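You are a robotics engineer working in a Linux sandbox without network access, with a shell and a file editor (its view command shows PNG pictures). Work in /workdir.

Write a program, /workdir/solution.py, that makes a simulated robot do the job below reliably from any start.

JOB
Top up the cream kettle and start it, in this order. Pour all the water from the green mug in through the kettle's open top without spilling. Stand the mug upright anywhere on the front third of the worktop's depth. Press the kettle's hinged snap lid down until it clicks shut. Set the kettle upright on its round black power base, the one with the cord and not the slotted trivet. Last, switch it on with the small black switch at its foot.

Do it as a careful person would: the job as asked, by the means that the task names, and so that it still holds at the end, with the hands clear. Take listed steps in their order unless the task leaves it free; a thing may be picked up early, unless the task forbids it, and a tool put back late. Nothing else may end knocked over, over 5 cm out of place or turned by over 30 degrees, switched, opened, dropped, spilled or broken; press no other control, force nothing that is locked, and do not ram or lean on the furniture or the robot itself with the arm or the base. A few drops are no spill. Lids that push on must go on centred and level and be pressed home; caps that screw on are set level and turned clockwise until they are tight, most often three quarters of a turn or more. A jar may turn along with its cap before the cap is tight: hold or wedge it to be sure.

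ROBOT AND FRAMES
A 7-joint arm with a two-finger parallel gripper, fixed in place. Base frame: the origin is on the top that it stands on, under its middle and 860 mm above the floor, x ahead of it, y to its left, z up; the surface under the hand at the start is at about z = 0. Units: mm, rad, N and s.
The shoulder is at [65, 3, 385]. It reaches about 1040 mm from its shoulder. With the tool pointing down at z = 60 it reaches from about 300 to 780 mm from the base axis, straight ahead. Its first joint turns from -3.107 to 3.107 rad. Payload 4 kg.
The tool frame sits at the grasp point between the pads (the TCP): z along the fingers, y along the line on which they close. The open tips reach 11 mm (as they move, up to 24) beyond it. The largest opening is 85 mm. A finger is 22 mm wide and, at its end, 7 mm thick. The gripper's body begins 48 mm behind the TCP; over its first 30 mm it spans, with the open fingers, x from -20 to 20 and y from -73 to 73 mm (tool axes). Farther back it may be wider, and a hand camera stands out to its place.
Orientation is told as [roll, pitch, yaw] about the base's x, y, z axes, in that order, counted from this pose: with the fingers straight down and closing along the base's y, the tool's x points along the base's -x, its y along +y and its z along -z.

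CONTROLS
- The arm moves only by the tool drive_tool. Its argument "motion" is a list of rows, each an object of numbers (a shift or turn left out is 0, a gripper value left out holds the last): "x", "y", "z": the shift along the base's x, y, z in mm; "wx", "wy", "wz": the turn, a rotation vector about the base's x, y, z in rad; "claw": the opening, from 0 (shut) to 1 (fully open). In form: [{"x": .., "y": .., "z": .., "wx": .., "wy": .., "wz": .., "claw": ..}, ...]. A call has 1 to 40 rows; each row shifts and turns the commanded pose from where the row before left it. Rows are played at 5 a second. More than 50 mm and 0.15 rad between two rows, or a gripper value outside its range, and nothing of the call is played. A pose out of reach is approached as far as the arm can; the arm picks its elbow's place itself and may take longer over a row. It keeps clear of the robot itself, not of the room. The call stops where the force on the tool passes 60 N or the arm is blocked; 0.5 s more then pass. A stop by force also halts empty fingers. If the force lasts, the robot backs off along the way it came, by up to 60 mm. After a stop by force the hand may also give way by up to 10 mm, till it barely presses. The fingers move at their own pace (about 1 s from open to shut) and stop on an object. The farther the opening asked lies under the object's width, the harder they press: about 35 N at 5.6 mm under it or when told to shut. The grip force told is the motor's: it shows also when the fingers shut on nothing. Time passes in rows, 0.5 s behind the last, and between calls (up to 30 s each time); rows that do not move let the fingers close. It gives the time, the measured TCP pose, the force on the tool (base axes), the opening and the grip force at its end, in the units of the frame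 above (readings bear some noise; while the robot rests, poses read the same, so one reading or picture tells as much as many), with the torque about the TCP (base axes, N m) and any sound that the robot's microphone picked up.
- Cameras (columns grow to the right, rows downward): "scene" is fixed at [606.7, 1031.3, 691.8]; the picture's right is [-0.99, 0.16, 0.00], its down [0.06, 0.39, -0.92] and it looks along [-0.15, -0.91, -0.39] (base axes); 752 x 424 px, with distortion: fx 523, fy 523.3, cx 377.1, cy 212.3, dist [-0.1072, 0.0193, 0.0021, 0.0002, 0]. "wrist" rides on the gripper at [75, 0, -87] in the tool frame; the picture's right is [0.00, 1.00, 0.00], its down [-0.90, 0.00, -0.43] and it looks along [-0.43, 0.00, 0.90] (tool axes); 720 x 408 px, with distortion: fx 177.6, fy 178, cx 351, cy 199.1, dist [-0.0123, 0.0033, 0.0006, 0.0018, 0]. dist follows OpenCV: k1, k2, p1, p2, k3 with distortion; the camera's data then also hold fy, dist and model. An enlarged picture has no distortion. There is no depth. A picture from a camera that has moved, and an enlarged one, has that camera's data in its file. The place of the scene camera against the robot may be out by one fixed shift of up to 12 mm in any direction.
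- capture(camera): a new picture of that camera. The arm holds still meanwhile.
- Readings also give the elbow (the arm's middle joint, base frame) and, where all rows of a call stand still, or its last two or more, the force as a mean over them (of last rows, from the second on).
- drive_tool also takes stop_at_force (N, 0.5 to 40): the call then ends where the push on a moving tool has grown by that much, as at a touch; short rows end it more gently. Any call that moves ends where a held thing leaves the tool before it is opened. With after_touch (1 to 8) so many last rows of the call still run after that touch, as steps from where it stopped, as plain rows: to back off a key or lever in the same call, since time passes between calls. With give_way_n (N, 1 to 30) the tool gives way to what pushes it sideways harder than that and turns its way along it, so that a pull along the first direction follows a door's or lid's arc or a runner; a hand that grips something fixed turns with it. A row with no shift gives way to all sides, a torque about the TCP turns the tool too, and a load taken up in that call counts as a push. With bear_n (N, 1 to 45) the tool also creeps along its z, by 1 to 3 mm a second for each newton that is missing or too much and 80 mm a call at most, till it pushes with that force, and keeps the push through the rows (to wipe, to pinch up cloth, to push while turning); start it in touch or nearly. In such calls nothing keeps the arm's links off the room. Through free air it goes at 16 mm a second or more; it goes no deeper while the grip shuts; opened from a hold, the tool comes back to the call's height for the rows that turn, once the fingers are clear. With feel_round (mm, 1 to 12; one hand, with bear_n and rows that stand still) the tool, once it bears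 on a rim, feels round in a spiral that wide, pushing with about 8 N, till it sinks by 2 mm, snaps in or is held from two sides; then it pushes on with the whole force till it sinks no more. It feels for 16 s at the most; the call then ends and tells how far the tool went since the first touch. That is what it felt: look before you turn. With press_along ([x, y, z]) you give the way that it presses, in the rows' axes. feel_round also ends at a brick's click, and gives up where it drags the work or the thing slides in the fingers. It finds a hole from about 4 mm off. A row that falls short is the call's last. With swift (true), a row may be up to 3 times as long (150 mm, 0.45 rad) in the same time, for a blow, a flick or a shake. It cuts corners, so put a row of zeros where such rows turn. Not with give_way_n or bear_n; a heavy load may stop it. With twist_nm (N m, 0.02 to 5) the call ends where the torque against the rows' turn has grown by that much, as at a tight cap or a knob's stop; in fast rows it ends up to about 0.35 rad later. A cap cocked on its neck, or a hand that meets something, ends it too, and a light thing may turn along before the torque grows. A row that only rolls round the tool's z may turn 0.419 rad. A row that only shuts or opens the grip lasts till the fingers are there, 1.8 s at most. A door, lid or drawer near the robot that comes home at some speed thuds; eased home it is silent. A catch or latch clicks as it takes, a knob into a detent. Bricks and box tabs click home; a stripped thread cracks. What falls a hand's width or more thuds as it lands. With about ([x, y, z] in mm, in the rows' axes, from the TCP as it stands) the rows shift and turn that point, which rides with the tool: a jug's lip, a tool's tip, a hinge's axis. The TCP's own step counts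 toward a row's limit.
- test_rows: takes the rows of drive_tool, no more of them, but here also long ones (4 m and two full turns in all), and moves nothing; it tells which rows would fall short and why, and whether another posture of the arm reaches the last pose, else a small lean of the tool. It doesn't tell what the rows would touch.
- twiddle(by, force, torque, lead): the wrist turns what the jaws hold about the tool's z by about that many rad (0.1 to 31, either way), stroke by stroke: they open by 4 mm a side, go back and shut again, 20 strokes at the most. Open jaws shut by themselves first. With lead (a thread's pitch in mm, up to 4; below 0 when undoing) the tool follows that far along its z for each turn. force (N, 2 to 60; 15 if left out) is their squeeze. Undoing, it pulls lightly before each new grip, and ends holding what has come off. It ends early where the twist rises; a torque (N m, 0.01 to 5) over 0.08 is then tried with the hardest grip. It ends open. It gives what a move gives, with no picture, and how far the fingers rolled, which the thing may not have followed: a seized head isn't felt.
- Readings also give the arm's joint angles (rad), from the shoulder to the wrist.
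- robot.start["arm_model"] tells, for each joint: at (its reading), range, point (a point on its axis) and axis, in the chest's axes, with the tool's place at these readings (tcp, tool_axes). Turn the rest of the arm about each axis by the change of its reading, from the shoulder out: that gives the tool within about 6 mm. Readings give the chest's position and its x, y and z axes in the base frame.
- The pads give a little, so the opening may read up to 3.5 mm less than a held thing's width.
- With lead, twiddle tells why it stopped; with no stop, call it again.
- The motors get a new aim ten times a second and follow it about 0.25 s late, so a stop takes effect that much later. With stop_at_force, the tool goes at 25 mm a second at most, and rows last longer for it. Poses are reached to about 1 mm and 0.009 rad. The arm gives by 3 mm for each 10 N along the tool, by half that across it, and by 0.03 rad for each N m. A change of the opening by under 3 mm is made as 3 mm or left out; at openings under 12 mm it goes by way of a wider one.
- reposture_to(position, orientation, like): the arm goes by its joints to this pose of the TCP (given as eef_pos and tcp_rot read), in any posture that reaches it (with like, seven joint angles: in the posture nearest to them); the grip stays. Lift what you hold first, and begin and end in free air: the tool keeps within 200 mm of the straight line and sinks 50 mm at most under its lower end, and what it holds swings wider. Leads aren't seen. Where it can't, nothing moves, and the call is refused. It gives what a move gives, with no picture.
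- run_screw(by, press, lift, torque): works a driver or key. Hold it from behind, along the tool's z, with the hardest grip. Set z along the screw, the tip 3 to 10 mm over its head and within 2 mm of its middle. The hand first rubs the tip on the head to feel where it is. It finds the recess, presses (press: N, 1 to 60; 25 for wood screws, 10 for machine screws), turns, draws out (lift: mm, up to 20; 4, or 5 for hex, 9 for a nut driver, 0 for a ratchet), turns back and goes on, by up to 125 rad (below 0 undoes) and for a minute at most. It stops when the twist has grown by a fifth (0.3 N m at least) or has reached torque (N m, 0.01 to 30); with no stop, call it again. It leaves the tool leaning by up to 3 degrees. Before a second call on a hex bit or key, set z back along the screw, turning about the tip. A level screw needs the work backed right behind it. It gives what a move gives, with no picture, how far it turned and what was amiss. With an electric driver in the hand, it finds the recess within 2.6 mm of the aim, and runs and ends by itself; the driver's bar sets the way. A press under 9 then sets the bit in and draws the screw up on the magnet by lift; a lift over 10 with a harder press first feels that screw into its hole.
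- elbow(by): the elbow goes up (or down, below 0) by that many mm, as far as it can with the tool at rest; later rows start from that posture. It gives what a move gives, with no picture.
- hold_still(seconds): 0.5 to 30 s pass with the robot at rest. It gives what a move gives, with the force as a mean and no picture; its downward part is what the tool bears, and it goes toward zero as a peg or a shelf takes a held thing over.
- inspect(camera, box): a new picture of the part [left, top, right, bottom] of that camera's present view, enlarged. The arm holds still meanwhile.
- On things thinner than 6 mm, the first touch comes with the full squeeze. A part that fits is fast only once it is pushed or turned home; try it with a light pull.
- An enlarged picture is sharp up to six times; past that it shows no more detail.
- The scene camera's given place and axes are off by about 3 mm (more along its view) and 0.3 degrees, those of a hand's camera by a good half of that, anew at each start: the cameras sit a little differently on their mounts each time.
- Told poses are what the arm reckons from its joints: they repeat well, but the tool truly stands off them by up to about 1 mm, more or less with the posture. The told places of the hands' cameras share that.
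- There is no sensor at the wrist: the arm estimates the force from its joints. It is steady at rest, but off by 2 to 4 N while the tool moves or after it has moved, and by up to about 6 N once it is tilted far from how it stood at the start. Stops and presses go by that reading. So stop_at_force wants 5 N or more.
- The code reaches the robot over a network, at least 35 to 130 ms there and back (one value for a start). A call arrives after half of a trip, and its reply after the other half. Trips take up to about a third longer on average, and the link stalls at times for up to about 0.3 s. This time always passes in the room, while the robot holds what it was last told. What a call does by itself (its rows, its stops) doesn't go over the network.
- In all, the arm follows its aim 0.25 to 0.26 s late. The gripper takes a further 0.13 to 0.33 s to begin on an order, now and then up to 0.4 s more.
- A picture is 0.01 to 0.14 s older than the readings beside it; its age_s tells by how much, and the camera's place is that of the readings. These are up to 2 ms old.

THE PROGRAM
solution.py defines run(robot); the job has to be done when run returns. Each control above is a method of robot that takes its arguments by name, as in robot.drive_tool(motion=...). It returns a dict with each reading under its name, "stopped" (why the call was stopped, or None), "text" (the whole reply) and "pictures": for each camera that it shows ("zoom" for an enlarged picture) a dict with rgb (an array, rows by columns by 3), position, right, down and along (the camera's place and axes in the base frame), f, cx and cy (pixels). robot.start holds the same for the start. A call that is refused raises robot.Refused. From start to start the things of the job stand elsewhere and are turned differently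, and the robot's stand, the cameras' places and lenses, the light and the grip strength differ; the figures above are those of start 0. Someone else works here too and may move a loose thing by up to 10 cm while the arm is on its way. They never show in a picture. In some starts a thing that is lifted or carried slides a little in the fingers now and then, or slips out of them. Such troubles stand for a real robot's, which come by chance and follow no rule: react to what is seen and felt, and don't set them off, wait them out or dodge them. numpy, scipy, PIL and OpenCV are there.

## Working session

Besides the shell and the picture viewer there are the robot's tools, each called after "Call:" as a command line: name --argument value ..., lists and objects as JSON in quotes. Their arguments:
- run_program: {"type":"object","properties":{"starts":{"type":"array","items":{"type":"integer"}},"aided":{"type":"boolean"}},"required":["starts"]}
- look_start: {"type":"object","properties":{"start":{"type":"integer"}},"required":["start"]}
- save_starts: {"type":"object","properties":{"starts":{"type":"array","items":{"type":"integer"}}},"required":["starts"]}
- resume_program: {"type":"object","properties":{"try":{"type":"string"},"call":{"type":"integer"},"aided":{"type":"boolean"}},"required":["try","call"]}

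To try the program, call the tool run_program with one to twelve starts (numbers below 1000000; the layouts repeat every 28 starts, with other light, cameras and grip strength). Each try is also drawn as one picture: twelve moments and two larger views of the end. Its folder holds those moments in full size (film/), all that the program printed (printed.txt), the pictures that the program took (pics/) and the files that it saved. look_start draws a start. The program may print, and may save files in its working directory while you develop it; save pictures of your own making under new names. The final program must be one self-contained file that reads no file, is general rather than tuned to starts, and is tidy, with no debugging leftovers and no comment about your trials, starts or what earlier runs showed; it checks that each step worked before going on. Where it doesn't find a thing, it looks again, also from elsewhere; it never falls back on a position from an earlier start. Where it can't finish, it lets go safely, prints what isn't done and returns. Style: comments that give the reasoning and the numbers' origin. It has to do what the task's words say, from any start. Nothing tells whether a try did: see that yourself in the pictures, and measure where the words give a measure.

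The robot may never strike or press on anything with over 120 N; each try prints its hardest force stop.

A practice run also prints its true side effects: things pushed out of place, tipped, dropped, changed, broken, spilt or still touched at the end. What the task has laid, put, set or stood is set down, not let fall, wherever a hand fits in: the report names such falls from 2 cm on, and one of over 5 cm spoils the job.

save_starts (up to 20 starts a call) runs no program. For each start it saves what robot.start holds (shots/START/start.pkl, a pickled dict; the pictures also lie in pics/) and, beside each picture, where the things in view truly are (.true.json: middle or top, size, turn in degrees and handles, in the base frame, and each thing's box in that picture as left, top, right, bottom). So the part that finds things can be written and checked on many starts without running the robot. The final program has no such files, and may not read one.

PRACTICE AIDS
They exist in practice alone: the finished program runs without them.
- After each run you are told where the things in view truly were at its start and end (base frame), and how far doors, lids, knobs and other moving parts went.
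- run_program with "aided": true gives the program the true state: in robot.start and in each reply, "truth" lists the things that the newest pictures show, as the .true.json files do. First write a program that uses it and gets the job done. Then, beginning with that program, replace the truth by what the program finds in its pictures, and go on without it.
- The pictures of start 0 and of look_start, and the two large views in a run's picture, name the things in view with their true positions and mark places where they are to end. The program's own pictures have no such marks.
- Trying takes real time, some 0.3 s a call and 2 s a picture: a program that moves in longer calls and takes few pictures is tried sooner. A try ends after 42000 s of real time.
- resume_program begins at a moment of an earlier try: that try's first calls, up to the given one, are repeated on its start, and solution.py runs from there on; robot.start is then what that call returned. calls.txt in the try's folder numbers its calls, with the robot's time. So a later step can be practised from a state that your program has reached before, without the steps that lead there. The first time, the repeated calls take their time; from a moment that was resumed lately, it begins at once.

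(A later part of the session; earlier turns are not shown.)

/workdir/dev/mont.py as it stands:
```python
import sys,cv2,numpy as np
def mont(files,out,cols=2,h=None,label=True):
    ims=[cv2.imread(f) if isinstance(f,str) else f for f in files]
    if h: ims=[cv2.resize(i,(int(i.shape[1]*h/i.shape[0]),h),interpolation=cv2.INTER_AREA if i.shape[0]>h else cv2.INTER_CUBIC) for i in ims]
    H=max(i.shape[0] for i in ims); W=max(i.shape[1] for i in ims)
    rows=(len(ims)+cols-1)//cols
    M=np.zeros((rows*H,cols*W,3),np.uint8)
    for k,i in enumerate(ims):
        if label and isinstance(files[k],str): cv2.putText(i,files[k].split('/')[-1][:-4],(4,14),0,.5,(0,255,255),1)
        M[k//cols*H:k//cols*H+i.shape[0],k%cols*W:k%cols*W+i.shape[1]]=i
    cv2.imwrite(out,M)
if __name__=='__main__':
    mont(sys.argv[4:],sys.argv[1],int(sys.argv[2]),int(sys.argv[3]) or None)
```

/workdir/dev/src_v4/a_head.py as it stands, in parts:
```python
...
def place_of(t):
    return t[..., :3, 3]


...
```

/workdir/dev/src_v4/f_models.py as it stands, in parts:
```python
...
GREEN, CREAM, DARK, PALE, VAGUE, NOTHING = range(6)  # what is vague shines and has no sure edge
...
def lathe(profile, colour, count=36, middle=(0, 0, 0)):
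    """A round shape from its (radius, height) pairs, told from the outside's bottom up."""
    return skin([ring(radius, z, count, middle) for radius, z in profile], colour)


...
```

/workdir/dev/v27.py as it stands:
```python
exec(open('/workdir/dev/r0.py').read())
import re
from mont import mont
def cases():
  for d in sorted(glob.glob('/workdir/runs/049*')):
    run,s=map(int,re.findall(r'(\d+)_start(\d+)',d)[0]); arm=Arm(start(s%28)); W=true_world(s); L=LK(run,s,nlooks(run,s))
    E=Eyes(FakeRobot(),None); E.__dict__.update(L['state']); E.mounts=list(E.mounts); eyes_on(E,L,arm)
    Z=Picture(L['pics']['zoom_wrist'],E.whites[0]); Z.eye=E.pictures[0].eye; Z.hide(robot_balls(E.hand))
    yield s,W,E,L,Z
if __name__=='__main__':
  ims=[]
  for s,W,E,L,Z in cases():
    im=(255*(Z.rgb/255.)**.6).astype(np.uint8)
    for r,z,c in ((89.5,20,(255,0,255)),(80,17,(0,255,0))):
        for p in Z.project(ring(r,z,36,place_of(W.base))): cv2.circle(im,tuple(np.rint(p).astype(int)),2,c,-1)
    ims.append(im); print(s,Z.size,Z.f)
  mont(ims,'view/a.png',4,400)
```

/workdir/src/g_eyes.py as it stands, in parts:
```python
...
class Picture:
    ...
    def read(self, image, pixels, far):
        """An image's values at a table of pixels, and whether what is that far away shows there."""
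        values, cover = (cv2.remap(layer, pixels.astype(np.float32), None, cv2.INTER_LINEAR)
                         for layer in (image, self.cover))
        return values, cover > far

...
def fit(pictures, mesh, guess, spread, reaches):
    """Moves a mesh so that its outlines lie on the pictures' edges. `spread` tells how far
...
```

```bash
cd /workdir && cat dev/r0.py dev/x_common.py dev/log.py dev/x7.py dev/k4.py dev/t9.py; ls runs | tail -30
```

```text
exec(open('/workdir/dev/vis1.py').read())
def LK(run,s,n): return load_look(f'/workdir/runs/{run:03d}_start{s}/look{n:02d}.pkl')
def world_of(L,s,k=0):
    c=[c for c in L['calls'] if c[0] in('find','in_hand')][k]; w=true_world(s); w.__dict__.update(c[5]); w.tall=w.tall if w.base is not None else None; return w,c
def nlooks(run,s): return len(glob.glob(f'/workdir/runs/{run:03d}_start{s}/look*.pkl'))

# ======== dev only
import os,re,sys,pickle,time,json
sys.path.insert(0,'/workdir/dev'); import truth as TR
np.set_printoptions(precision=2,suppress=True,linewidth=170)
START=int(re.search(r'start(\d+)',os.getcwd()).group(1))
def true_pose(t,off):
    y=t['yaw']*DEG; p=np.array(t['centre'])-off*heading(y); p[2]=0; return upright(p,y)
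def true_world(s):
    T=TR.things(s); c,U,V=TR.roomT(s); w=World()
    w.room=upright(c+8*U+9*V,np.arctan2(U[1],U[0])); w.mug=true_pose(T['mug'],19); w.kettle=true_pose(T['kettle'],31.33)
    b=np.array(T['kettle base']['top']); b[2]=0; w.base=upright(b,0)
    def tall(p):
        P=carried(inverse(w.room),p)*[1,1,0]
        d=np.minimum(to_line(P,np.array([[-330,-462,0],[-258,-453,0.]]))-47,to_line(P,np.array([[-330,-348,0],[-278,-358,0.]]))-47)
        d=np.minimum(d,np.minimum(to_line(P,np.array([[-410,-482,0],[-330,-462,0.]])),to_line(P,np.array([[-430,-320,0],[-330,-348,0.]])))-30)
        d=np.minimum(d,to_line(P,np.array([[-500,-450,0],[-505,-335,0.]]))-40)
        return np.minimum(d,300-np.abs(p-place_of(w.base))[...,:2].max(-1))
    w.tall=tall
    return w
def hp(t):
    z=t[:3,2]; return round(np.arctan2(z[1],z[0])/DEG),round(-np.arcsin(z[2])/DEG)
class Spy:
    """robot wrapper that keeps the truth and logs"""
    def __init__(s,r,verbose=True):
        s.r=r; s.start=dict(r.start); s.Refused=r.Refused; s.T={}; s.n=0; s.v=verbose; s.last={}; s.f=open('spy.txt','w')
        if 'arm_model' not in s.start:
            st=pickle.load(open(f'/workdir/shots/{START%28}/start.pkl','rb')); s.start['arm_model']=st['arm_model']
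        s.upd(r.start)
    def upd(s,r):
        ch=[]
        for t in r.get('truth',[]):
            if t['name']=='mug' and t['centre'][2]==628: continue
            if t['name'] not in ('mug','kettle','kettle lid','kettle switch','kettle base') or t['name']=='kettle base' and 'top' not in t: continue
            v=[t.get(k) for k in ('centre','top','yaw','tilt','now') if k in t]
            if t['name'] in('kettle lid','kettle switch'): v=round(t['now'])
            if s.last.get(t['name'],v)!=v: ch.append((t['name'].replace('kettle ',''),v))
            s.last[t['name']]=v; s.T[t['name']]=t
        return ch
    def __getattr__(s,name):
        f=getattr(s.r,name)
        def g(**k):
            r=f(**k); s.n+=1; ch=s.upd(r)
            if s.v and ('eef_pos' in r and (name!='reposture_to' or r['stopped']) or ch):
                print(' ',s.n,sys._getframe(3).f_code.co_name[:9],name[:5],*([r['time_s'],np.round(r['eef_pos']).astype(int),'F',np.round(r['wrist_force']).astype(int),'w',r['grip_width'],round(r['finger_force']),(r['stopped'] or '')[:60],r.get('heard','')] if 'eef_pos' in r else []),str(ch).replace('.0,',',').replace('.0]',']').replace("'",'') if ch else '',flush=True,file=s.f)
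            return r
        return g
exec(open('/workdir/dev/tru.py').read())
def packed(p):
    p=dict(p); p['rgb']=cv2.imencode('.png',np.ascontiguousarray(p['rgb']))[1]; return p
class Tap:
    def __init__(s,r): s.r=r; s.got={}
    def capture(s,camera): s.got[camera]=s.r.capture(camera=camera); return s.got[camera]
    def inspect(s,**k):
        r=s.r.inspect(**k); s.eyes.rec['pics']['zoom']=packed(r['pictures']['zoom']); s.eyes.log(); return r
_Eyes=Eyes
class Eyes(_Eyes):
    def __init__(s,robot,hand): s.spy=robot; super().__init__(Tap(robot),hand); s.robot.eyes=s; s.n=0; s.W=true_world(START); s.T={}
    def say(s,*a): print('   ',*a,file=s.spy.f,flush=True)
    def look(s):
        super().look(); g=s.robot.got; s.T=merged(g['wrist'],g['scene']); s.n+=1; h=s.hand
        s.rec=dict(pics={c:packed(g[c]['pictures'][c]) for c in g},tool=h.tool,q=h.q,width=h.width,T=s.T,calls=[],call=s.spy.n,by=[f.name for f in __import__('traceback').extract_stack()[-5:-1]],state=dict(whites=list(s.whites),mounts=list(s.mounts),shift=s.shift))
        s.log(); s.say('LOOK',s.n,'call',s.spy.n,'>'.join(s.rec['by'][-3:]))
    def log(s,*c):
        if c: s.rec['calls'].append(c)
        pickle.dump(s.rec,open(f'look{s.n:02d}.pkl','wb'))
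    def told(s,kind,name,w,p,t0,*x):
        g=getattr(w,name); t=truth_pose(s.T,name,g if kind=='in_hand' else None); m=s.match
        s.log(kind if kind!='watch' else 'find',name,g,w.lid,p,{k:v for k,v in w.__dict__.items() if k!='tall'},t)
        f=lambda a,b:'-' if a is None or b is None else '%s %s'%(gap_between(a,b)[0].round().astype(int),(gap_between(a,b)[1]/DEG).round().astype(int))
        if kind!='watch' or p is not g or m.quality<.1 and m.lengths.sum()>100 or t is not None and np.linalg.norm(place_of(t)-place_of(p))>8:
            s.say(kind,name,'at',None if p is None else place_of(p).round().astype(int),'chg',f(g,p),'ERR',f(t,p),'q %.2f'%m.quality,None if m.lengths is None else m.lengths.round().astype(int),'%.1fs'%(time.process_time()-t0),*x)
    def room(s,g):
        r=super().room(g); s.log('room',g,r); s.say('room',None if r is None else np.r_[place_of(inverse(s.W.room)@r)[:2],wrapped(yaw_of(r)-yaw_of(s.W.room))/DEG].round(1)); return r
    def find(s,name,w):
        t=time.process_time(); p,lid=super().find(name,w); s.told('find',name,w,p,t,'lid %.0f'%(lid/DEG)); return p,lid
    def watch(s,name,w):
        t=time.process_time(); p=super().watch(name,w); s.told('watch',name,w,p,t); return p
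    def in_hand(s,name,w):
        t=time.process_time(); p=super().in_hand(name,w); s.told('in_hand',name,w,p,t,'tilt',None if p is None else round(tilt_of(p)/DEG)); return p
_plan=best_way
def best_way(arm,world,ways,*a,**k):
    t=time.process_time(); p=_plan(arm,world,ways,*a,**k); print('    plan',sys._getframe(1).f_code.co_name,sys._getframe(2).f_code.co_name,p and '%.2f'%p.cost,'%.1fs'%(time.process_time()-t),file=SPY.f); return p
_Trouble=Trouble
class Trouble(_Trouble):
    def __init__(s,m): super().__init__(m); print('    TROUBLE',m,file=SPY.f,flush=True)
_run=run
def run(robot):
    global SPY
    SPY=Spy(robot); t=time.time()
    try: _run(SPY)
    finally: print('calls',SPY.n,'real %.0f cpu %.0f'%(time.time()-t,time.process_time())); SPY.f.close()
exec(open('/workdir/dev/log.py').read())
def _run(robot):
    job=Job(robot); job.survey('mug','kettle'); job.find_base(); E=job.eyes; out={}
    for P,c in zip(E.pictures,('wrist','scene')):
        m=(place_of(job.world.base)+12*UP)[None]; box=np.clip(P.project(m)+np.array([[-135],[135]])*P.scale(m),0,P.size)
        if np.ptp(box,axis=0).min()>20: out['zoom_'+c]=packed(robot.inspect(camera=c,box=box.astype(int).ravel().tolist())['pictures']['zoom'])
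    E.rec['pics'].update(out); E.log()
exec(open('/workdir/dev/k1.py').read())
LEAN=0*DEG; TRIES=2
exec(open('/workdir/dev/load.py').read())
jit=int(sys.argv[1])
def jiggle(w,name,rng):
    for k in range(100):
        a=rng.uniform(0,7); t=upright(place_of(getattr(w,name))+rng.uniform(40,100)*heading(a),yaw_of(getattr(w,name))+rng.uniform(-.4,.4))
        parts=MUG_BALLS if name=='mug' else KETTLE_BALLS
        if jit>=100:
            R=inverse(w.room); ok=least_gap(lambda p:np.minimum.reduce([w.distance(p,(name,'top','clutter')),to_box(carried(R,p),np.array([-560,-515,-50]),np.array([-195,-262,18])),to_slab(w.tall(p)+1000*(np.linalg.norm((p-place_of(w.base))[...,:2],axis=-1)>320)+0,p[...,2],0,95)]),t,parts)>5
            if ok and (R@t)[1,3]<(R@getattr(w,name))[1,3]-40: setattr(w,name,t); print(name,place_of(R@t)[:2].round(),end=' '); return
        elif least_gap(lambda p:w.distance(p,(name,'top')),t,parts)>15 and (inverse(w.room)@t)[1,3]<-45: setattr(w,name,t); return
def stage(arm,w,name,ways,limit):
    class J:
        world=w; log=[]
        class hand: q=np.array([2.082, -0.436, 1.248, 1.442, 0.428, 1.824, 2.388])
        def shift(s,name,g,sh):
            d=gap_between(getattr(w,name),g); setattr(w,name,g); s.log.append('shift %.0fmm %.0fdeg c%.1f'%(np.linalg.norm(d[0]),d[1][2]/DEG,sh.cost))
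    j=J(); j.arm=arm
    try: p=Job.make_ready(j,name,ways,limit)
    except Trouble: p=None
    return ' + '.join(j.log) or '-',p
def end(arm,p):
    q=p.posture
    for t in np.concatenate(p.paths): q=arm.solve(q,t,4)[0]
    return q
WED=float(__import__('os').environ.get('WED',15))*DEG; holds=wedged(WRENCH_GRIPS,WED); ONLY=__import__('os').environ.get('ONLY','')
for s in map(int,sys.argv[2:]):
    arm=Arm(start(s)); w=true_world(s); t=time.time(); o=[s]
    if jit: rng=np.random.default_rng(s+100*jit); jiggle(w,'mug',rng); jiggle(w,'kettle',rng)
    if ONLY=='k':
        sp,c=front_spots(w,w.kettle,380); c=c+np.abs(np.linalg.norm(sp,axis=1)-320)/1000+10*(np.linalg.norm(sp,axis=1)<260); w.mug=upright(sp[np.argmin(c)],yaw_of(w.room)-1.5)
    else:
      how,p=stage(arm,w,'mug',lambda w:pour_ways(w,w.mug),1.9); o+=['MUG',how]
      if p:
        g=inverse(w.mug)@p.paths[1][-1]; o+=['%.2f'%p.cost,hp(g),'x%d'%round((p.paths[-1][2]@inverse(g))[2,3]-223)]
        q=p.posture
        for T in np.concatenate(p.paths[:4]): q=arm.solve(q,T,4)[0]
        d=best_way(arm,w,down_ways(w,'mug',p.paths[3][-1]@inverse(g),g,g,False),posture=q); o+=['down',d and '%.2f'%d.cost]
        if d: w.mug=d.paths[-1][0]@inverse(g)
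      else: o+=['NONE']
      o+=['%.0fs'%(time.time()-t)]; t=time.time()
      p=best_way(arm,w,lid_ways(w)); o+=['| lid',p and '%.2f'%p.cost]; w.lid=LID_AJAR
      p=best_way(arm,w,lid_ways(w)); o+=[p and '%.2f'%p.cost]
    w.lid=0
    if ONLY=='m': print(*o,flush=True); continue
    yc=base_yaw_costs(arm,w); o+=['| yaws',int(np.isfinite(yc).sum())]
    how,p=stage(arm,w,'kettle',lambda w:kettle_ways(w,yc,w.kettle,WRENCH_GRIPS,holds,LEAN),1.1); o+=['KET',how]
    if p:
        g=inverse(w.kettle)@p.paths[1][-1]; w.kettle=p.paths[-1][0]@inverse(g)
        q=p.posture; st=0
        for k,T in enumerate(np.concatenate(p.paths[:5])): q=arm.solve(q,T,4)[0]; st=max(st,(k>2)*arm.strain(q,15,place_of(T@inverse(wedged(g,WED)))+60*UP))
        o+=['st %.1f'%(36*st)]; o+=['%.2f'%p.cost,hp(g),'yaw',round(wrapped(yaw_of(w.kettle)-yaw_of(w.room))/DEG)]
        p=best_way(arm,w,switch_ways(w)); o+=['| sw',p and '%.2f'%p.cost]
    else: o+=['NONE']
    print(*o,'%.0fs'%(time.time()-t),flush=True)
039_start629
039_start630
040_start601
041_start601
042_start644
042_start647
042_start648
042_start650
042_start652
042_start653
042_start655
042_start656
042_start657
042_start659
042_start660
042_start661
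043_start660
044_start650
045_start650
046_start660
047_start661
048_start659
049_start595
049_start630
049_start644
049_start647
049_start650
049_start655
049_start659
049_start661
```

```bash
cd /workdir && cat src/c_arm.py; cat dev/pr.sh; cat dev/summ.py
```

```text
# ---------------------------------------------------------------- the arm and its plans

# The weights (N) of upper arm, forearm and hand in an arm of this build, how many joints bear
# each, and what the motors hold (N mm) by this reckoning. Beyond that the arm sinks.
LINK_WEIGHTS, BORNE_BY = [23.0, 16.0, 21.0], np.array([3, 5, 7, 7])
STRENGTH = np.array([36.0] * 4 + [8.3] * 3) * 1000


class Arm:
    """Kinematics from the arm's own model, for stacks of joint angles."""

    def __init__(self, start):
        model = start["arm_model"]
        chest = pose(start["chest position"], np.array(start["chest axes"]).T)
        self.at, self.limits = np.array(model["at"]), np.array(model["range"])
        self.points = carried(chest, np.array(model["point"]))
        self.axes = unit(np.array(model["axis"]) @ chest[:3, :3].T)
        x, _, z = np.array(model["tool_axes"])
        self.tool = chest @ aimed(model["tcp"], z, x)
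        self.shoulder = self.points[1]
        elbow, wrist = self.points[3], self.points[5]
        self.reach = np.linalg.norm(elbow - self.shoulder) + np.linalg.norm(wrist - elbow)
        self.wrist = carried(inverse(self.tool), wrist[None])

    def forward(self, q):
        """The tool's pose, and a point on each joint's axis with that axis."""
        turns = turned(times(q - self.at, self.axes))
        r, shift, points, axes = np.eye(3), np.zeros(q.shape[:-1] + (3,)), [], []
        for i in range(7):
            points.append(r @ self.points[i] + shift)
            r = r @ turns[..., i, :, :]
            axes.append(r @ self.axes[i])
            shift = points[-1] - r @ self.points[i]
        return pose(shift, r) @ self.tool, np.stack(points, -2), np.stack(axes, -2)

    def solve(self, q, goal, rounds):
        """Steps of least joint motion toward a pose, which is how the arm itself moves.
        Gives the angles and whether they reach the pose."""
        for i in range(rounds + 1):
            tool, points, axes = self.forward(q)
            shift, turn = gap_between(tool, goal)
            miss = np.concatenate([shift / 1000, turn], -1)
            if i == rounds:
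                return q, np.abs(miss).max(-1) < 0.002
            j = np.concatenate([np.cross(axes, place_of(tool)[..., None, :] - points) / 1000,
                                axes], -1)
            gram = np.swapaxes(j, -1, -2) @ j + 1e-5 * np.eye(6)
            step = (j @ np.linalg.solve(gram, miss[..., None]))[..., 0]
            step /= np.maximum(1, np.abs(step).max(-1, keepdims=True) / 0.5)
            q = np.clip(q + step, *self.limits.T)

    def postures(self, goals):
        """One posture for each goal, from a random elbow-up guess."""
        wrist = carried(goals, self.wrist)[:, 0] - self.shoulder
        swing = RANDOM.uniform(-1.45, 1.45, len(goals))
        q = np.array([0, 0.6, 0, 1.4, 0, 0.8, 0]) + RANDOM.uniform(-1, 1, (len(goals), 7)) * [
            0, 0.3, 0, 0.3, 2.0, 1.0, 2.6]
        q[:, 1] += 0.35 * swing ** 2
        q[:, 0], q[:, 2] = bearing(wrist) + 0.7 * swing, 1.2 * swing
        q, reached = self.solve(q, goals, 20)
        return q, reached & (q[:, 1] > -0.3)  # not those that reach over the back

    def spare_angle(self, q):
        return np.minimum(q - self.limits[:, 0], self.limits[:, 1] - q).min(-1)

    def in_reach(self, tools):
        """A quick test by the wrist's distance; the folded elbow leaves it 245 mm out."""
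        d = np.linalg.norm(carried(tools, self.wrist)[..., 0, :] - self.shoulder, axis=-1)
        return (d < self.reach - 8) & (d > 255)

    def strain(self, q, weight, centre):
        """The largest share of its strength that a motor needs for the arm and a load."""
        tool, points, axes = self.forward(q)
        shoulder, elbow, wrist = (points[..., i, :] for i in (1, 3, 5))
        lumps = (shoulder + 0.57 * (elbow - shoulder), elbow + 0.6 * (wrist - elbow),
                 wrist + 146 * tool[..., :3, 2], centre)
        torque = sum(times(w, np.arange(7) < joints) * np.cross(lump[..., None, :] - points, axes)[..., 2]
                     for lump, w, joints in zip(lumps, LINK_WEIGHTS + [weight], BORNE_BY))
        return (np.abs(torque) / STRENGTH).max(-1)

    def clearance(self, q, world):
        """How near the links come to the room, and the hand to the links."""
        tool, points, _ = self.forward(q)
        shoulder, elbow, wrist = (points[..., i, None, :] for i in (1, 3, 5))
        upper = shoulder + times(np.linspace(0, 1, 6), elbow - shoulder)
        fore = elbow + times(np.linspace(0.2, 1, 5), wrist - elbow)
        # The links are 90 mm thick; the housings of their joints stand out sideways.
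        radii = np.array([55, 58, 65, 70, 62, 55, 50, 52, 60])
        room = (world.distance(np.concatenate([upper[..., 2:, :], fore], -2)) - radii).min(-1)
        column = self.shoulder - times([0, 80, 160, 240], UP)
        own = np.concatenate([upper[..., 1:4, :], np.broadcast_to(column, q.shape[:-1] + (4, 3))], -2)
        hand = carried(tool, np.array([[0, 0, 0], [0, 0, -70], [40, 0, -125], [0, 0, -220.0]]))
        apart = np.linalg.norm(hand[..., None, :] - own[..., None, :, :], axis=-1).min((-1, -2))
        return np.minimum(room, apart - 130)


# A stretch of a plan: paths of the tool (ways, poses, 4, 4), the fingers' opening, the
# clearance that it needs, what the hand may touch, and what it carries as (its balls, its
# pose in the tool's frame for each way, what it may touch), and how much that weighs.
Leg = namedtuple("Leg", "path opening margin touch load weight", defaults=(15.0, (), None, 0.0))
Plan = namedtuple("Plan", "index paths posture cost")

ARM_MARGIN = 12.0
JOINT_MARGIN = 0.16  # nearer to a joint's end the arm leaves the path of least motion


def spare_room(arm, world, legs, strict=1.0):
    """For each way, the least clearance that hand and load have beyond each leg's margin.
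    The legs' ends come first, since most ways fail there."""
    spare = np.where(np.all([arm.in_reach(leg.path).all(1) for leg in legs], 0), np.inf, -1)
    for part, leg in product((np.s_[-1:], np.s_[:-1]), legs[::-1]):
        live = spare > 0
        path = leg.path[live, part]
        if not path.size:
            continue
        room = least_gap(lambda p: world.distance(p, leg.touch), path, hand_balls(leg.opening))
        if leg.load:
            parts, held, touch = leg.load
            path = path @ np.broadcast_to(held, (len(live), 4, 4))[live, None]
            room = np.minimum(room, least_gap(lambda p: world.distance(p, touch), path, parts))
        spare[live] = np.minimum(spare[live], room.min(-1) - strict * leg.margin)
    return spare


def arm_cost(arm, world, legs, ways, q, strict):
    """Follows these ways of the legs from the postures q. The cost grows as joints near their
    ends or their strength, as links near the room, and where joints must race; it is endless
    where a way can't be gone."""
    path = np.concatenate([leg.path for leg in legs], 1)[ways]
    cost = np.full(len(q), np.inf)
    live, angles = np.arange(len(q)), q[:, None]
    for i in range(path.shape[1]):
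        q, fine = arm.solve(angles[:, -1], path[live, i], 3)
        fine &= (arm.spare_angle(q) > strict * JOINT_MARGIN) & (np.abs(q - angles[:, -1]).max(1) < 0.7)
        live, angles = live[fine], np.concatenate([angles, q[:, None]], 1)[fine]
        if not len(live):
            return cost
    joints = arm.spare_angle(angles).min(1)
    race = np.abs(np.diff(angles, axis=1)).max((1, 2))
    angles = angles[:, 1:]
    room = arm.clearance(angles, world).min(1)
    weight = np.concatenate([np.full(leg.path.shape[1], leg.weight) for leg in legs])
    loads = np.concatenate([leg.path @ leg.load[1][..., None, :, :] if leg.load else leg.path
                            for leg in legs], 1)
    strain = arm.strain(angles, weight, place_of(loads[ways[live]] @ pose(60 * UP)))
    # A straight wrist whose hinge lies in the arm's plane is locked: to tip the tool a little
    # the whole elbow has to swing, and under a load that can overtax the shoulder.
    lock = np.maximum(0.7 - np.hypot(np.sin(angles[..., 5]), np.cos(angles[..., 4])), 0)
    strain, lock = strain.max(1), (lock * strain).max(1)
    cost[live] = np.where((room > ARM_MARGIN) & (strain < 1.04 - 0.04 * strict), 0, np.inf) + (
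        2 * np.maximum(0.45 - joints, 0) + np.maximum(50 - room, 0) / 60 + 12 * lock ** 2
        + 2 * np.maximum(race - 0.4, 0) + np.maximum((strain - 0.88) / 0.11, 0) ** 2)
    return cost


def best_way(arm, world, ways, posture=None, near=None, patience=16):
    """The cheapest way that hand and arm can go, or None. `ways` are their costs and a
    function that gives the legs of some of them. The way begins in the given posture, or
    else in the one that suits it best, with a small preference for those near to `near`."""
    cost, legs_of = ways
    order = np.argsort(cost + RANDOM.uniform(0, 0.05, len(cost)))[:np.isfinite(cost).sum()]
    # Once the arm is on a way, half the margins will do, since things have been measured anew.
    best, strict, roomy = (None, 1, 10) if posture is None else (None, 0.5, 18)
    while patience and len(order) and not (best and best.cost < cost[order[0]] + 0.2):
        pool, total = order[:0], np.zeros(0)
        while len(order) and len(pool) < 24:
            batch, order = order[:60], order[60:]
            room = spare_room(arm, world, legs_of(batch), strict)
            pool = np.r_[pool, batch[room > 0]]
            total = np.r_[total, (cost[batch] + np.maximum(1 - room / roomy, 0) ** 2 * roomy / 25)[room > 0]]
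        if not len(pool):
            break
        patience -= 1
        legs = legs_of(pool)
        if posture is None:
            tried = np.repeat(np.arange(len(pool)), max(8, 200 // len(pool)))
            q, fine = arm.postures(legs[0].path[tried, 0])
        else:
            tried = np.arange(len(pool))
            q, fine = arm.solve(np.tile(posture, (len(pool), 1)), legs[0].path[:, 0], 6)
        tried, q = tried[fine], q[fine]
        total = total[tried] + arm_cost(arm, world, legs, tried, q, strict)
        if near is not None:
            total += 0.02 * np.abs(q - near).sum(1)
        if total.min(initial=np.inf) < (best.cost if best else np.inf):
            i = np.argmin(total)
            best = Plan(pool[tried[i]], [leg.path[tried[i]] for leg in legs], q[i], total[i])
    return best


def find_route(arm, world, start, goal, opening):
    """Postures from start to goal with straight, clear joint moves between them. The stops
    to choose from are retreats from both ends, postures with the hand in the free air ahead,
    and random ones between those. A move is only checked once the shortest route wants it."""
    hand, ends = hand_balls(opening), np.array([start, goal])

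    def room(q):
        return np.minimum(arm.clearance(q, world), least_gap(world.distance, arm.forward(q)[0], hand))

    def clear(a, b):
        q = np.linspace(a, b, 2 + int(np.abs(a - b).sum() / 0.04))
        # 30 mm to spare, but near the route's ends, which may be closer to things.
        need = (end_room[:, None] - 4 + 40 * np.abs(q - ends[:, None]).max(-1)).min(0)
        return (room(q) > np.minimum(need, 30)).all()

    end_room = room(ends)
    if clear(start, goal):
        return ends
    end, up, back = choices([0, 1], [0, 70, 150, 260, 380], [0, 60, 120])
    retreats = ends[end.astype(int)]
    retreats = arm.solve(retreats, raised(backed(arm.forward(retreats)[0], back), up), 8)[0]
    retreats = retreats[room(retreats) > end_room[end.astype(int)]]
    # With the upper arm upright, the first and third joints can unwind against each other.
    shoulders = [(start[0] + by, 0, start[2] + by) for by in (-0.9, 0, 0.9)]
    ahead = np.array([[*shoulder, 1.45, q[4], np.clip(q[5], -1.4, 1.4), q[6]]
                      for shoulder in shoulders + [(0, 0, 0), (-0.5, 0.3, 0), (0.5, 0.3, 0)]
                      for q in (start, ends.mean(0), goal)])
    for spread in (0.2, 0.4, 0.7, 1.0):
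        a, b = (group[RANDOM.integers(0, len(group), 400)]
                for group in (np.vstack([ends, retreats]), np.vstack([ends, ahead])))
        stops = a + RANDOM.uniform(0, 1, (400, 1)) * (b - a)
        stops += RANDOM.normal(size=stops.shape) * RANDOM.uniform(0, spread, (400, 1))
        stops = np.vstack([ahead, stops])
        fine = (arm.spare_angle(stops) > JOINT_MARGIN) & (room(stops) > 42)
        stops = np.vstack([ends, retreats, stops[fine][:80]])
        length = np.linalg.norm((stops[:, None] - stops) * [1, 1, 0.7, 0.8, 0.5, 0.6, 0.3], axis=-1)
        length = length ** 1.3 + 0.25
        passed = set()
        for _ in range(400):
            total, before = dijkstra(length, indices=0, return_predecessors=True)
            if np.isinf(total[1]):
                break
            route = [1]
            while route[0]:
                route.insert(0, before[route[0]])
            for i, j in zip(route, route[1:]):
                if (i, j) not in passed and not clear(stops[i], stops[j]):
                    length[i, j] = length[j, i] = np.inf
                    length[[i, j]] += 0.04  # so that the search turns from stops that lead nowhere
                    break
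                passed.add((i, j))
            else:
                return stops[route]
    raise Trouble("there is no clear route for the arm")
#!/bin/bash
for n in "$@"; do d=$(ls -d /workdir/runs/$n*); echo "== $d"; cut -c1-220 $d/printed.txt; done
import json,pickle,numpy as np
for s in range(28):
    d=pickle.load(open(f'shots/{s}/start.pkl','rb'))
    T={}
    for c in ('wrist','scene'):
        for t in json.load(open(f'shots/{s}/pics/000_{c}.true.json'))['things']: T[t['name']]=t
    print('---',s,d['eef_pos'],d['tcp_rot'],d['joint angles'],d['pictures']['scene']['position'],d['pictures']['scene']['f'],d['pictures']['wrist']['f'], d['arm_model']['point'][0])
    for n,t in T.items():
        print('   ',n,{k:v for k,v in t.items() if k not in('name','box','moves','tilt')})
```

```bash
cd /workdir && cat > dev/v28.py <<'EOF'
exec(open('/workdir/dev/v27.py').read().split("if __name__")[0])
C=list(cases())
def ev(prof,use,reaches=(8,4,2),spread=[10,10,0,0,0,0,0,0,0]):
    mesh=lathe(prof,DARK,72); o=[]
    for s,W,E,L,Z in C:
        P={'z':[Z],'w':[E.pictures[0]],'ws':E.pictures,'zs':[Z,E.pictures[1]]}[use]
        m=fit(P,mesh,W.base,spread if len(P)==1 else [10,10,0,0,0,0,5,5,5],reaches); o.append([*(place_of(m.pose)-place_of(W.base))[:2],m.quality])
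    o=np.array(o); return o
for s,W,E,L,Z in C: print(s,(Z.eye-place_of(W.base)).round(),place_of(W.base).round())
for prof in ([(90.5,0),(90.5,20),(85.6,23.5),(80,17),(0,17)],[(89.5,0),(89.5,23.5),(80,17),(0,17)],[(89.5,0),(89.5,20),(80,17),(0,17)],[(88,0),(88,23.5),(80,17),(0,17)],[(91,0),(88,23.5),(80,17),(0,17)],[(86,0),(89.5,23.5),(80,17),(0,17)],[(89.5,0),(89.5,26),(80,17),(0,17)]):
    for use in ('z','w'):
        o=ev(prof,use); print(prof[:3],use,'mean',o.mean(0).round(2),'sd',o.std(0).round(1),'max',np.hypot(*o[:,:2].T).max().round(1))
EOF
export OMP_NUM_THREADS=1 OPENBLAS_NUM_THREADS=1; python3 dev/v28.py
```

```text
595 [-66. -12. 509.] [858. 156.   0.]
630 [  1. 118. 510.] [ 717. -496.    0.]
644 [-56.  40. 429.] [ 767. -496.    0.]
647 [-54.  39. 510.] [ 667. -496.    0.]
650 [-53. 157. 510.] [ 784. -538.    0.]
655 [-61.  37. 509.] [ 717. -496.    0.]
659 [-55.  36. 427.] [ 767. -496.    0.]
661 [-114.   69.  591.] [ 767. -496.    0.]
[(90.5, 0), (90.5, 20), (85.6, 23.5)] z mean [ 1.75 -2.22  0.36] sd [1.3 2.6 0.1] max 7.4
[(90.5, 0), (90.5, 20), (85.6, 23.5)] w mean [ 3.36 -2.47  0.43] sd [1.4 2.7 0. ] max 7.5
[(89.5, 0), (89.5, 23.5), (80, 17)] z mean [ 1.74 -2.04  0.33] sd [1.  2.4 0.1] max 6.5
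[(89.5, 0), (89.5, 23.5), (80, 17)] w mean [ 2.79 -2.15  0.42] sd [1.5 2.6 0. ] max 7.0
[(89.5, 0), (89.5, 20), (80, 17)] z mean [ 2.31 -2.72  0.24] sd [0.9 2.5 0. ] max 6.7
[(89.5, 0), (89.5, 20), (80, 17)] w mean [ 3.38 -2.53  0.4 ] sd [1.4 2.8 0. ] max 7.4
[(88, 0), (88, 23.5), (80, 17)] z mean [ 0.7  -1.15  0.1 ] sd [1.  2.7 0. ] max 5.4
[(88, 0), (88, 23.5), (80, 17)] w mean [ 2.2  -1.87  0.34] sd [1.8 2.7 0. ] max 7.1
[(91, 0), (88, 23.5), (80, 17)] z mean [ 2.52 -2.66  0.17] sd [1.2 2.9 0. ] max 8.3
[(91, 0), (88, 23.5), (80, 17)] w mean [ 3.71 -2.82  0.39] sd [1.3 3.2 0. ] max 8.4
[(86, 0), (89.5, 23.5), (80, 17)] z mean [ 1.51 -1.62  0.34] sd [1. 2. 0.] max 5.6
[(86, 0), (89.5, 23.5), (80, 17)] w mean [ 2.72 -1.73  0.42] sd [1.8 2.1 0. ] max 6.0
[(89.5, 0), (89.5, 26), (80, 17)] z mean [ 0.77 -1.06  0.36] sd [1.1 1.9 0.1] max 5.5
[(89.5, 0), (89.5, 26), (80, 17)] w mean [ 2.62 -1.78  0.43] sd [1.6 2.5 0. ] max 6.6
```

```bash
cd /workdir && cat > dev/v29.py <<'EOF'
exec(open('/workdir/dev/v28.py').read().split("for s,W,E,L,Z in C: print")[0])
mesh=lathe([(89.5,0),(89.5,24),(80,17),(0,17)],DARK,72)
for s,W,E,L,Z in C:
    o=[]
    for sp in ([10,10,0,0,0,0,0,0,0],[10,10,10,0,0,0,0,0,0]):
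        m=fit([Z],mesh,W.base,sp,(8,4,2,1)); o+=[(place_of(m.pose)-place_of(W.base)).round(1),round(m.quality,2)]
    S=Picture(L['pics']['zoom_scene'],E.whites[1]) if 'zoom_scene' in L['pics'] else None
    print(s,(Z.eye-place_of(W.base)).round(),*o,'mount',np.median(E.mounts,0).round(1),len(E.mounts),'axes',Z.axes.T.round(2).tolist())
EOF
export OMP_NUM_THREADS=1 OPENBLAS_NUM_THREADS=1; python3 dev/v29.py; cat dev/truth.py | head -40; python3 - <<'EOF'
import json
for t in json.load(open('/workdir/shots/0/pics/000_scene.true.json'))['things']:
    if 'base' in t['name'] or 'kettle' in t['name']: print(t)
EOF
```

```text
595 [-66. -12. 509.] [0.2 1.7 0. ] 0.35 [-0.4  1.5  1.5] 0.36 mount [-1.   1.6  1.1] 6 axes [[0.18, -0.98, -0.0], [-0.97, -0.18, 0.18], [-0.18, -0.03, -0.98]]
630 [  1. 118. 510.] [ 2.2 -0.9  0. ] 0.31 [ 2.1 -0.7  0.5] 0.31 mount [0.4 1.7 0.6] 6 axes [[-0.57, -0.82, -0.0], [-0.81, 0.56, 0.18], [-0.15, 0.11, -0.98]]
644 [-56.  40. 429.] [1.6 0.3 0. ] 0.38 [0.9 1.  2.4] 0.44 mount [-0.6  1.   1.1] 4 axes [[-0.54, -0.84, 0.0], [-0.83, 0.53, 0.18], [-0.15, 0.1, -0.98]]
647 [-54.  39. 510.] [ 2.4 -2.   0. ] 0.34 [ 1.5 -1.1  3.6] 0.38 mount [-0.2 -0.4  0.1] 4 axes [[-0.6, -0.8, 0.01], [-0.78, 0.59, 0.18], [-0.15, 0.1, -0.98]]
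650 [-53. 157. 510.] [ 3.6 -5.3  0. ] 0.21 [ 3.4 -3.2  2.3] 0.21 mount [-1.2 -0.8 -0.7] 2 axes [[-0.57, -0.82, -0.0], [-0.81, 0.56, 0.18], [-0.15, 0.1, -0.98]]
655 [-61.  37. 509.] [ 0.6 -1.3  0. ] 0.38 [ 0.  -1.   1.8] 0.44 mount [0.3 0.5 0.4] 4 axes [[-0.57, -0.82, -0.0], [-0.81, 0.56, 0.19], [-0.15, 0.11, -0.98]]
659 [-55.  36. 427.] [ 1.5 -2.3  0. ] 0.44 [ 0.9 -1.8  1.9] 0.47 mount [-1.4  0.3  3. ] 2 axes [[-0.54, -0.84, 0.0], [-0.83, 0.53, 0.18], [-0.15, 0.1, -0.98]]
661 [-114.   69.  591.] [ 0.6 -5.9  0. ] 0.24 [-1.5 -4.9  4.4] 0.33 mount [ 1.5 -0.3  0.1] 3 axes [[-0.6, 0.38, -0.71], [0.23, 0.92, 0.3], [0.77, 0.02, -0.64]]
import json,numpy as np
def things(s):
    T={}
    for c in ('wrist','scene'):
        for t in json.load(open(f'/workdir/shots/{s%28}/pics/000_{c}.true.json'))['things']:
            if t['name']=='mug' and t['centre'][2]>560: continue
            T[t['name']]=t
    return T
def room(s):
    """yaw, u of the worktop's end, v of its front edge"""
    s%=28; yaw={7:45,10:45,21:-45}.get(s,0); T=things(s)
    if 'worktop' in T: return 0.,T['worktop']['top'][0]+775.5,93.
    if s==18: return 0.,889.5,93.
    a=np.radians(yaw); b=T['kettle base']['top']; return a,round((b[0]*np.cos(a)+b[1]*np.sin(a)-667)/50)*50+789.5,93.
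def roomT(s):
    a,u,v=room(s); U=np.array([np.cos(a),np.sin(a),0]); V=np.array([-np.sin(a),np.cos(a),0]); return u*U+v*V,U,V
{'name': 'kettle', 'centre': [621.0, -1.0, 98.0], 'size': [219.0, 156.0, 196.0], 'yaw': 155.0, 'tilt': 0, 'foot_top_z': [0.0, 196.0], 'handles': [[536.0, 39.0, 113.0]], 'box': [247, 223, 342, 330]}
{'name': 'kettle lid', 'centre': [601.0, 8.0, 256.0], 'handles': [[582.0, 17.0, 276.0]], 'moves': 'turns', 'axis': [-0.43, -0.9, 0.0], 'pivot': [593.0, 12.0, 199.0], 'now': 81.9, 'shut_open': [0.0, 82.0], 'box': [287, 184, 314, 241]}
{'name': 'kettle base', 'top': [767.0, -496.0, 17.0], 'size': [20.0, 20.0], 'yaw': 180.0}
{'name': 'kettle switch', 'centre': [640.0, 97.0, 22.0], 'handles': [[640.0, 102.0, 26.0]], 'moves': 'turns', 'axis': [-1.0, -0.08, 0.0], 'pivot': [643.0, 58.0, 22.0], 'now': -0.0, 'shut_open': [0.0, 14.0], 'box': [284, 320, 297, 335]}
```

```bash
cd /workdir && cat dev/v25.py; cat dev/vis1.py | head -60; cat dev/tru.py; cat dev/k1.py; grep -n "LOOK\|in_hand\|find " runs/048_start659/spy.txt | cut -c1-170
```

```text
exec(open('/workdir/dev/r0.py').read())
import re
rows={}
_out=Picture.outline
def variant(k,E,name,w):
    def outline(s,mesh,most=600):
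        o=_out(s,mesh,most)
        return o._replace(length=o.length/max(s.scale(o.points)/CAP,1)) if len(o.points) else o
    CAP={0:99,1:99,2:1,3:.5}[k]; Picture.outline=outline
    keep=E.pictures
    if k: E.pictures=E.close_up(getattr(w,name))
    cu=E.close_up; E.close_up=lambda t:None; p=E.in_hand(name,w); E.close_up=cu; E.pictures=keep; return p
for d in sorted(sum([glob.glob('/workdir/runs/%s*'%a) for a in sys.argv[1:]],[])):
    run,s=map(int,re.findall(r'(\d+)_start(\d+)',d)[0]); arm=Arm(start(s%28)); cnt=0
    for n in range(1,nlooks(run,s)+1):
        L=LK(run,s,n)
        for c in L['calls']:
            if c[0]=='find' and c[1]=='base' and c[6] is not None: be=(place_of(c[4])-place_of(c[6]))[:2]
            if c[0]=='in_hand' and c[1]=='kettle' and c[6] is not None and cnt<6:
                cnt+=1; E=Eyes(FakeRobot(),None); E.__dict__.update(L['state']); E.mounts=list(E.mounts); eyes_on(E,L,arm)
                w=World(); w.__dict__.update(c[5]); o=[]
                for k in range(4):
                    t0=time.time(); p=variant(k,E,'kettle',w); e=gap_between(c[6],p) if p is not None else (np.full(3,50),np.full(3,1.)); e=np.r_[e[0],e[1]/DEG]
                    rows.setdefault(k,[]).append(np.r_[e,E.match.quality,time.time()-t0]); o.append('%s q%.2f'%(e.round().astype(int),E.match.quality))
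                if place_of(c[6])[1]<-400 and place_of(c[6])[2]<100: print(run,s,n,'base err',be.round(1),*o,sep=' | ')
for k,R in rows.items():
    R=np.array(R); print(k,len(R),'mean',R[:,:6].mean(0).round(1),'sd',R[:,:6].std(0).round(1),'max',np.abs(R[:,:6]).max(0).round(),'q',np.percentile(R[:,6],[0,50]),'t %.1f'%R[:,7].mean())
exec(open('/workdir/dev/vis0.py').read())
class FakeHand:
    def __init__(s,arm,L): s.arm=arm; s.tool=L['tool']; s.q=L['q']; s.width=L['width']
def true_white(p,W):
    P=Picture(p,128); pts=carried(W.room,choices(np.arange(-640,-30,20),np.arange(-230,-20,20),[0]).T); px=P.project(pts)[None]
    c=P.read(P.rgb,px,0)[0][0]; c=c[c.sum(1)>0]; c=c[np.argsort(c.sum(1))[len(c)//2:]]; return np.median(c,0)
def runs(pat):
    for d in sorted(glob.glob(pat)):
        s=int(d.split('start')[1]); arm=Arm(start(s%28)); W=true_world(s); fs=sorted(glob.glob(d+'/look*.pkl'))
        if not fs: continue
        L=load_look(fs[0]); white={c:true_white(L['pics'][c],W) for c in('wrist','scene')}
        yield s,arm,W,white,fs
def pics(L,arm,white):
    P=[Picture(L['pics'][c],white[c]) for c in('wrist','scene')]; B=robot_balls(FakeHand(arm,L))
    for p in P: p.hide(B)
    return P
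def show(P,mesh=None,k=2,crop=True,maps=False):
    im=(np.clip(P.maps[...,[2,0,1]]*[.5,1,1],0,1)*255).astype(np.uint8) if maps else (255*(P.rgb[:,:,::-1]/255.)**.7).astype(np.uint8)
    im=cv2.resize(im,None,fx=k,fy=k,interpolation=cv2.INTER_CUBIC); m=cv2.resize(np.uint8(P.cover<FAR),None,fx=k,fy=k,interpolation=cv2.INTER_NEAREST); im[(m>cv2.erode(m,None))]=(255,200,0)
    if mesh is not None:
        o=P.outline(mesh)
        if len(o.points)>3: fr=P.read_at(P.rgb,o.points[None])[1][0]; o=Outline(o.points[fr],o.across[fr],o.colours[fr],o.length)
        if len(o.points)<3: return im
        px=(P.project(o.points)+.5)*k-.5
        for p,c in zip(px,o.colours): cv2.circle(im,tuple(np.rint(p).astype(int)),1,[(0,255,0),(0,255,255),(255,0,255),(255,255,255)][c],-1)
        if crop: a=np.maximum(px.min(0)-30,0).astype(int); b=(px.max(0)+30).astype(int); im=im[a[1]:b[1],a[0]:b[0]]
    return im
mug_mesh=lambda:MUG_MESH
base_mesh=lambda:BASE_MESH
class FakeRobot:
    def capture(s,camera): return {'pictures':{camera:s.pics[camera]}}
    def inspect(s,camera,box): return {'pictures':{'zoom':s.pics.get('zoom',s.pics['scene'])}}
def eyes_on(E,L,arm):
    E.hand=FakeHand(arm,L); E.robot.pics=L['pics']; E.look()
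def start_look(s):
    st=start(s); return dict(pics=st['pictures'],tool=pose(st['eef_pos'],Rotation.from_euler('xyz',st['tcp_rot']).as_matrix()@FINGERS_DOWN),q=np.array(st['joint angles']),width=st['grip_width'])
def room_err(W,r):
    if r is None: return None
    return np.r_[place_of(inverse(W.room)@r)[:2],wrapped(yaw_of(r)-yaw_of(W.room))/DEG].round(1)
# ---- truth poses (dev only)
from scipy.optimize import least_squares
def truth_pose(T,name,guess=None):
    t=T.get(name if name!='base' else 'kettle base')
    if t is None: return None
    if name=='base':
        if 'top' not in t: return None
        return upright(np.array(t['top'])*[1,1,0],0)
    off,zc,hd={'mug':(19,47.5,[72.8,0,56]),'kettle':(31.33,98,[125.3,0,113])}[name]
    y=t['yaw']*DEG; g=upright(np.array(t['centre'])-off*heading(y)-zc*UP,y)
    if t['tilt']==0 and name=='mug': return g
    if guess is not None and t['tilt']>20: g=guess
    A=[[off,0,zc],hd]; B=[t['centre'],t['handles'][0]]
    if name=='kettle':
        for k,a in (('kettle lid',[61.5,0,199]),('kettle switch',[36,-62.4,22])):
            if k in T: A.append(a); B.append(T[k]['pivot'])
    A=np.array(A,float); B=np.array(B,float)
    P=lambda x: pose(x[:3])@about(place_of(g),x[3:]/100)@g
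    def res(x):
        p=P(x); r=[(carried(p,A)-B).ravel(),[(tilt_of(p)/DEG-t['tilt'])*(.3 if t['tilt'] else 1)],[wrapped(yaw_of(p)-y)/DEG*(.7 if t['tilt']<60 else 0)]]
        r.append(gap_between(guess if guess is not None else g,p)[1]/DEG*.03)
        return np.concatenate(r)
    return P(least_squares(res,np.full(6,.01)).x)
def merged(*replies):
    T={}
    for r in replies:
        for t in r.get('truth',[]):
            if t['name']=='mug' and t['centre'][2]==628: continue
            if t['name']=='kettle base' and 'top' not in t: T['base body']=t; continue
            T[t['name']]=t
    return T
exec(open('/workdir/dev/tru.py').read())
def packed(p):
    p=dict(p); p['rgb']=cv2.imencode('.png',np.ascontiguousarray(p['rgb']))[1]; return p
class Tap:
    def __init__(s,r): s.r=r; s.got={}
    def capture(s,camera): s.got[camera]=s.r.capture(camera=camera); return s.got[camera]
    def inspect(s,**k):
        r=s.r.inspect(**k); s.eyes.rec['pics']['zoom']=packed(r['pictures']['zoom']); s.eyes.log(); return r
_Eyes=Eyes
class Eyes(_Eyes):
    def __init__(s,robot,hand): s.spy=robot; super().__init__(Tap(robot),hand); s.robot.eyes=s; s.n=0; s.W=true_world(START); s.T={}
    def say(s,*a): print('   ',*a,file=s.spy.f,flush=True)
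    def look(s):
        super().look(); g=s.robot.got; s.T=merged(g['wrist'],g['scene']); s.n+=1; h=s.hand
        s.rec=dict(pics={c:packed(g[c]['pictures'][c]) for c in g},tool=h.tool,q=h.q,width=h.width,T=s.T,calls=[],call=s.spy.n,by=[f.name for f in __import__('traceback').extract_stack()[-5:-1]],state=dict(whites=list(s.whites),mounts=list(s.mounts),shift=s.shift))
        s.log(); s.say('LOOK',s.n,'call',s.spy.n,'>'.join(s.rec['by'][-3:]))
    def log(s,*c):
        if c: s.rec['calls'].append(c)
        pickle.dump(s.rec,open(f'look{s.n:02d}.pkl','wb'))
    def told(s,kind,name,w,p,t0,*x):
        g=getattr(w,name); t=truth_pose(s.T,name,g if kind=='in_hand' else None); m=s.match
        s.log(kind if kind!='watch' else 'find',name,g,w.lid,p,{k:v for k,v in w.__dict__.items() if k!='tall'},t)
        f=lambda a,b:'-' if a is None or b is None else '%s %s'%(gap_between(a,b)[0].round().astype(int),(gap_between(a,b)[1]/DEG).round().astype(int))
        if kind!='watch' or p is not g or m.quality<.1 and m.lengths.sum()>100 or t is not None and np.linalg.norm(place_of(t)-place_of(p))>8:
            s.say(kind,name,'at',None if p is None else place_of(p).round().astype(int),'chg',f(g,p),'ERR',f(t,p),'q %.2f'%m.quality,None if m.lengths is None else m.lengths.round().astype(int),'%.1fs'%(time.process_time()-t0),*x)
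    def room(s,g):
        r=super().room(g); s.log('room',g,r); s.say('room',None if r is None else np.r_[place_of(inverse(s.W.room)@r)[:2],wrapped(yaw_of(r)-yaw_of(s.W.room))/DEG].round(1)); return r
    def find(s,name,w):
        t=time.process_time(); p,lid=super().find(name,w); s.told('find',name,w,p,t,'lid %.0f'%(lid/DEG)); return p,lid
    def watch(s,name,w):
        t=time.process_time(); p=super().watch(name,w); s.told('watch',name,w,p,t); return p
    def in_hand(s,name,w):
        t=time.process_time(); p=super().in_hand(name,w); s.told('in_hand',name,w,p,t,'tilt',None if p is None else round(tilt_of(p)/DEG)); return p
_plan=best_way
def best_way(arm,world,ways,*a,**k):
    t=time.process_time(); p=_plan(arm,world,ways,*a,**k); print('    plan',sys._getframe(1).f_code.co_name,sys._getframe(2).f_code.co_name,p and '%.2f'%p.cost,'%.1fs'%(time.process_time()-t),file=SPY.f); return p
_Trouble=Trouble
class Trouble(_Trouble):
    def __init__(s,m): super().__init__(m); print('    TROUBLE',m,file=SPY.f,flush=True)
_run=run
def run(robot):
    global SPY
    SPY=Spy(robot); t=time.time()
    try: _run(SPY)
    finally: print('calls',SPY.n,'real %.0f cpu %.0f'%(time.time()-t,time.process_time())); SPY.f.close()
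STR={650:38,657:42,660:41,661:36,659:34,644:26,647:20,546:28,550:38,555:19,513:20,522:19,530:22,551:40,552:22,519:22,515:39,517:38,535:35}
def _pour(s): s.strength=STR.get(START,28)
Job.pour=_pour; Job.stand_mug=Job.shut_lid=lambda s:None
_wi=World.__init__
def _winit(s): _wi(s); s.lid=0
World.__init__=_winit
_room=Eyes.room
def _r(s,g):
    r=_room(s,g); return s.W.room if r is None else r
Eyes.room=_r
1:    LOOK 1 call 2 run>run>survey
4:    LOOK 2 call 8 run>run>survey
6:    LOOK 3 call 10 run>survey>look
7:    find mug at [228 -23   0] chg - ERR [-2  0  0] [ 0  0 -1] q 0.30 [683 499] 2.7s lid 0
8:    find kettle at [594  -7   0] chg - ERR [-1  1  0] [0 0 0] q 0.49 [408 542] 3.4s lid 0
10:    LOOK 4 call 16 clear_base>find_base>look
11:    find base at [ 772 -499    0] chg - ERR [ 5 -3  0] [0 0 0] q 0.51 [212 209] 0.5s lid 0
13:    LOOK 5 call 20 clear_base>find_base>look
14:    find base at [ 772 -500    0] chg [ 0 -1  0] [0 0 0] ERR [ 5 -4  0] [0 0 0] q 0.49 [295  38] 0.1s lid 0
19:    LOOK 6 call 28 shift>come_to>look
20:    find kettle at [594  -9   0] chg [ 0 -2  0] [0 0 0] ERR [-1 -1  0] [0 0 0] q 0.43 [630 241] 0.1s lid 0
29:    LOOK 7 call 38 make_ready>shift>look
30:    find kettle at [623 -24   0] chg [ 2 -1  0] [0 0 0] ERR [2 0 0] [0 0 0] q 0.39 [624 157] 0.1s lid 0
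32:    LOOK 8 call 45 seat_kettle>come_to>look
33:    find kettle at [622 -24   0] chg [0 0 0] [0 0 1] ERR [1 0 0] [0 0 1] q 0.33 [2334  577] 0.1s lid 0
39:    LOOK 9 call 52 seat_kettle>check_hold>look
40:  53 in_hand inspe [(kettle, [[589, -40, 106], -149, 4])]
41:    in_hand kettle at [613 -31   8] chg [ 2 -1  1] [-1 -2  0] ERR [ 3 -3  2] [-1 -1  0] q 0.19 [3038  512] 2.6s tilt 4
44:    LOOK 10 call 56 seat_kettle>check_hold>look
45:  57 in_hand inspe [(kettle, [[590, -38, 246], -149, 0])]
46:    in_hand kettle at [619 -22 149] chg [-1  2  0] [1 0 1] ERR [ 2 -1  2] [-1 -1  1] q 0.21 [3129  582] 2.3s tilt 1
50:    LOOK 11 call 60 seat_kettle>check_hold>look
51:  61 in_hand inspe [(kettle, [[741, -514, 242], -176, 1])]
52:    in_hand kettle at [ 773 -515  145] chg [  3 -15  -1] [-2  0 -6] ERR [ 1 -2  1] [ 0 -1  0] q 0.19 [3108  517] 2.7s tilt 1
57:    LOOK 12 call 65 seat_kettle>check_hold>look
58:    in_hand kettle at [ 773 -501   72] chg [1 1 1] [0 0 0] ERR [ 4 -2  1] [-1 -1  1] q 0.21 [3157  530] 2.9s tilt 0
66:    LOOK 13 call 75 run>seat_kettle>look
67:    find kettle at [ 769 -501   17] chg [-5 -2  0] [0 0 4] ERR [-1  0  1] [0 0 1] q 0.32 [2520  525] 0.1s lid 0
70:    LOOK 14 call 86 switch_on>come_to>look
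71:    find kettle at [ 768 -501   17] chg [-1  1  0] [0 0 0] ERR [-2  1  1] [0 0 0] q 0.35 [980 137] 0.1s lid 0
```

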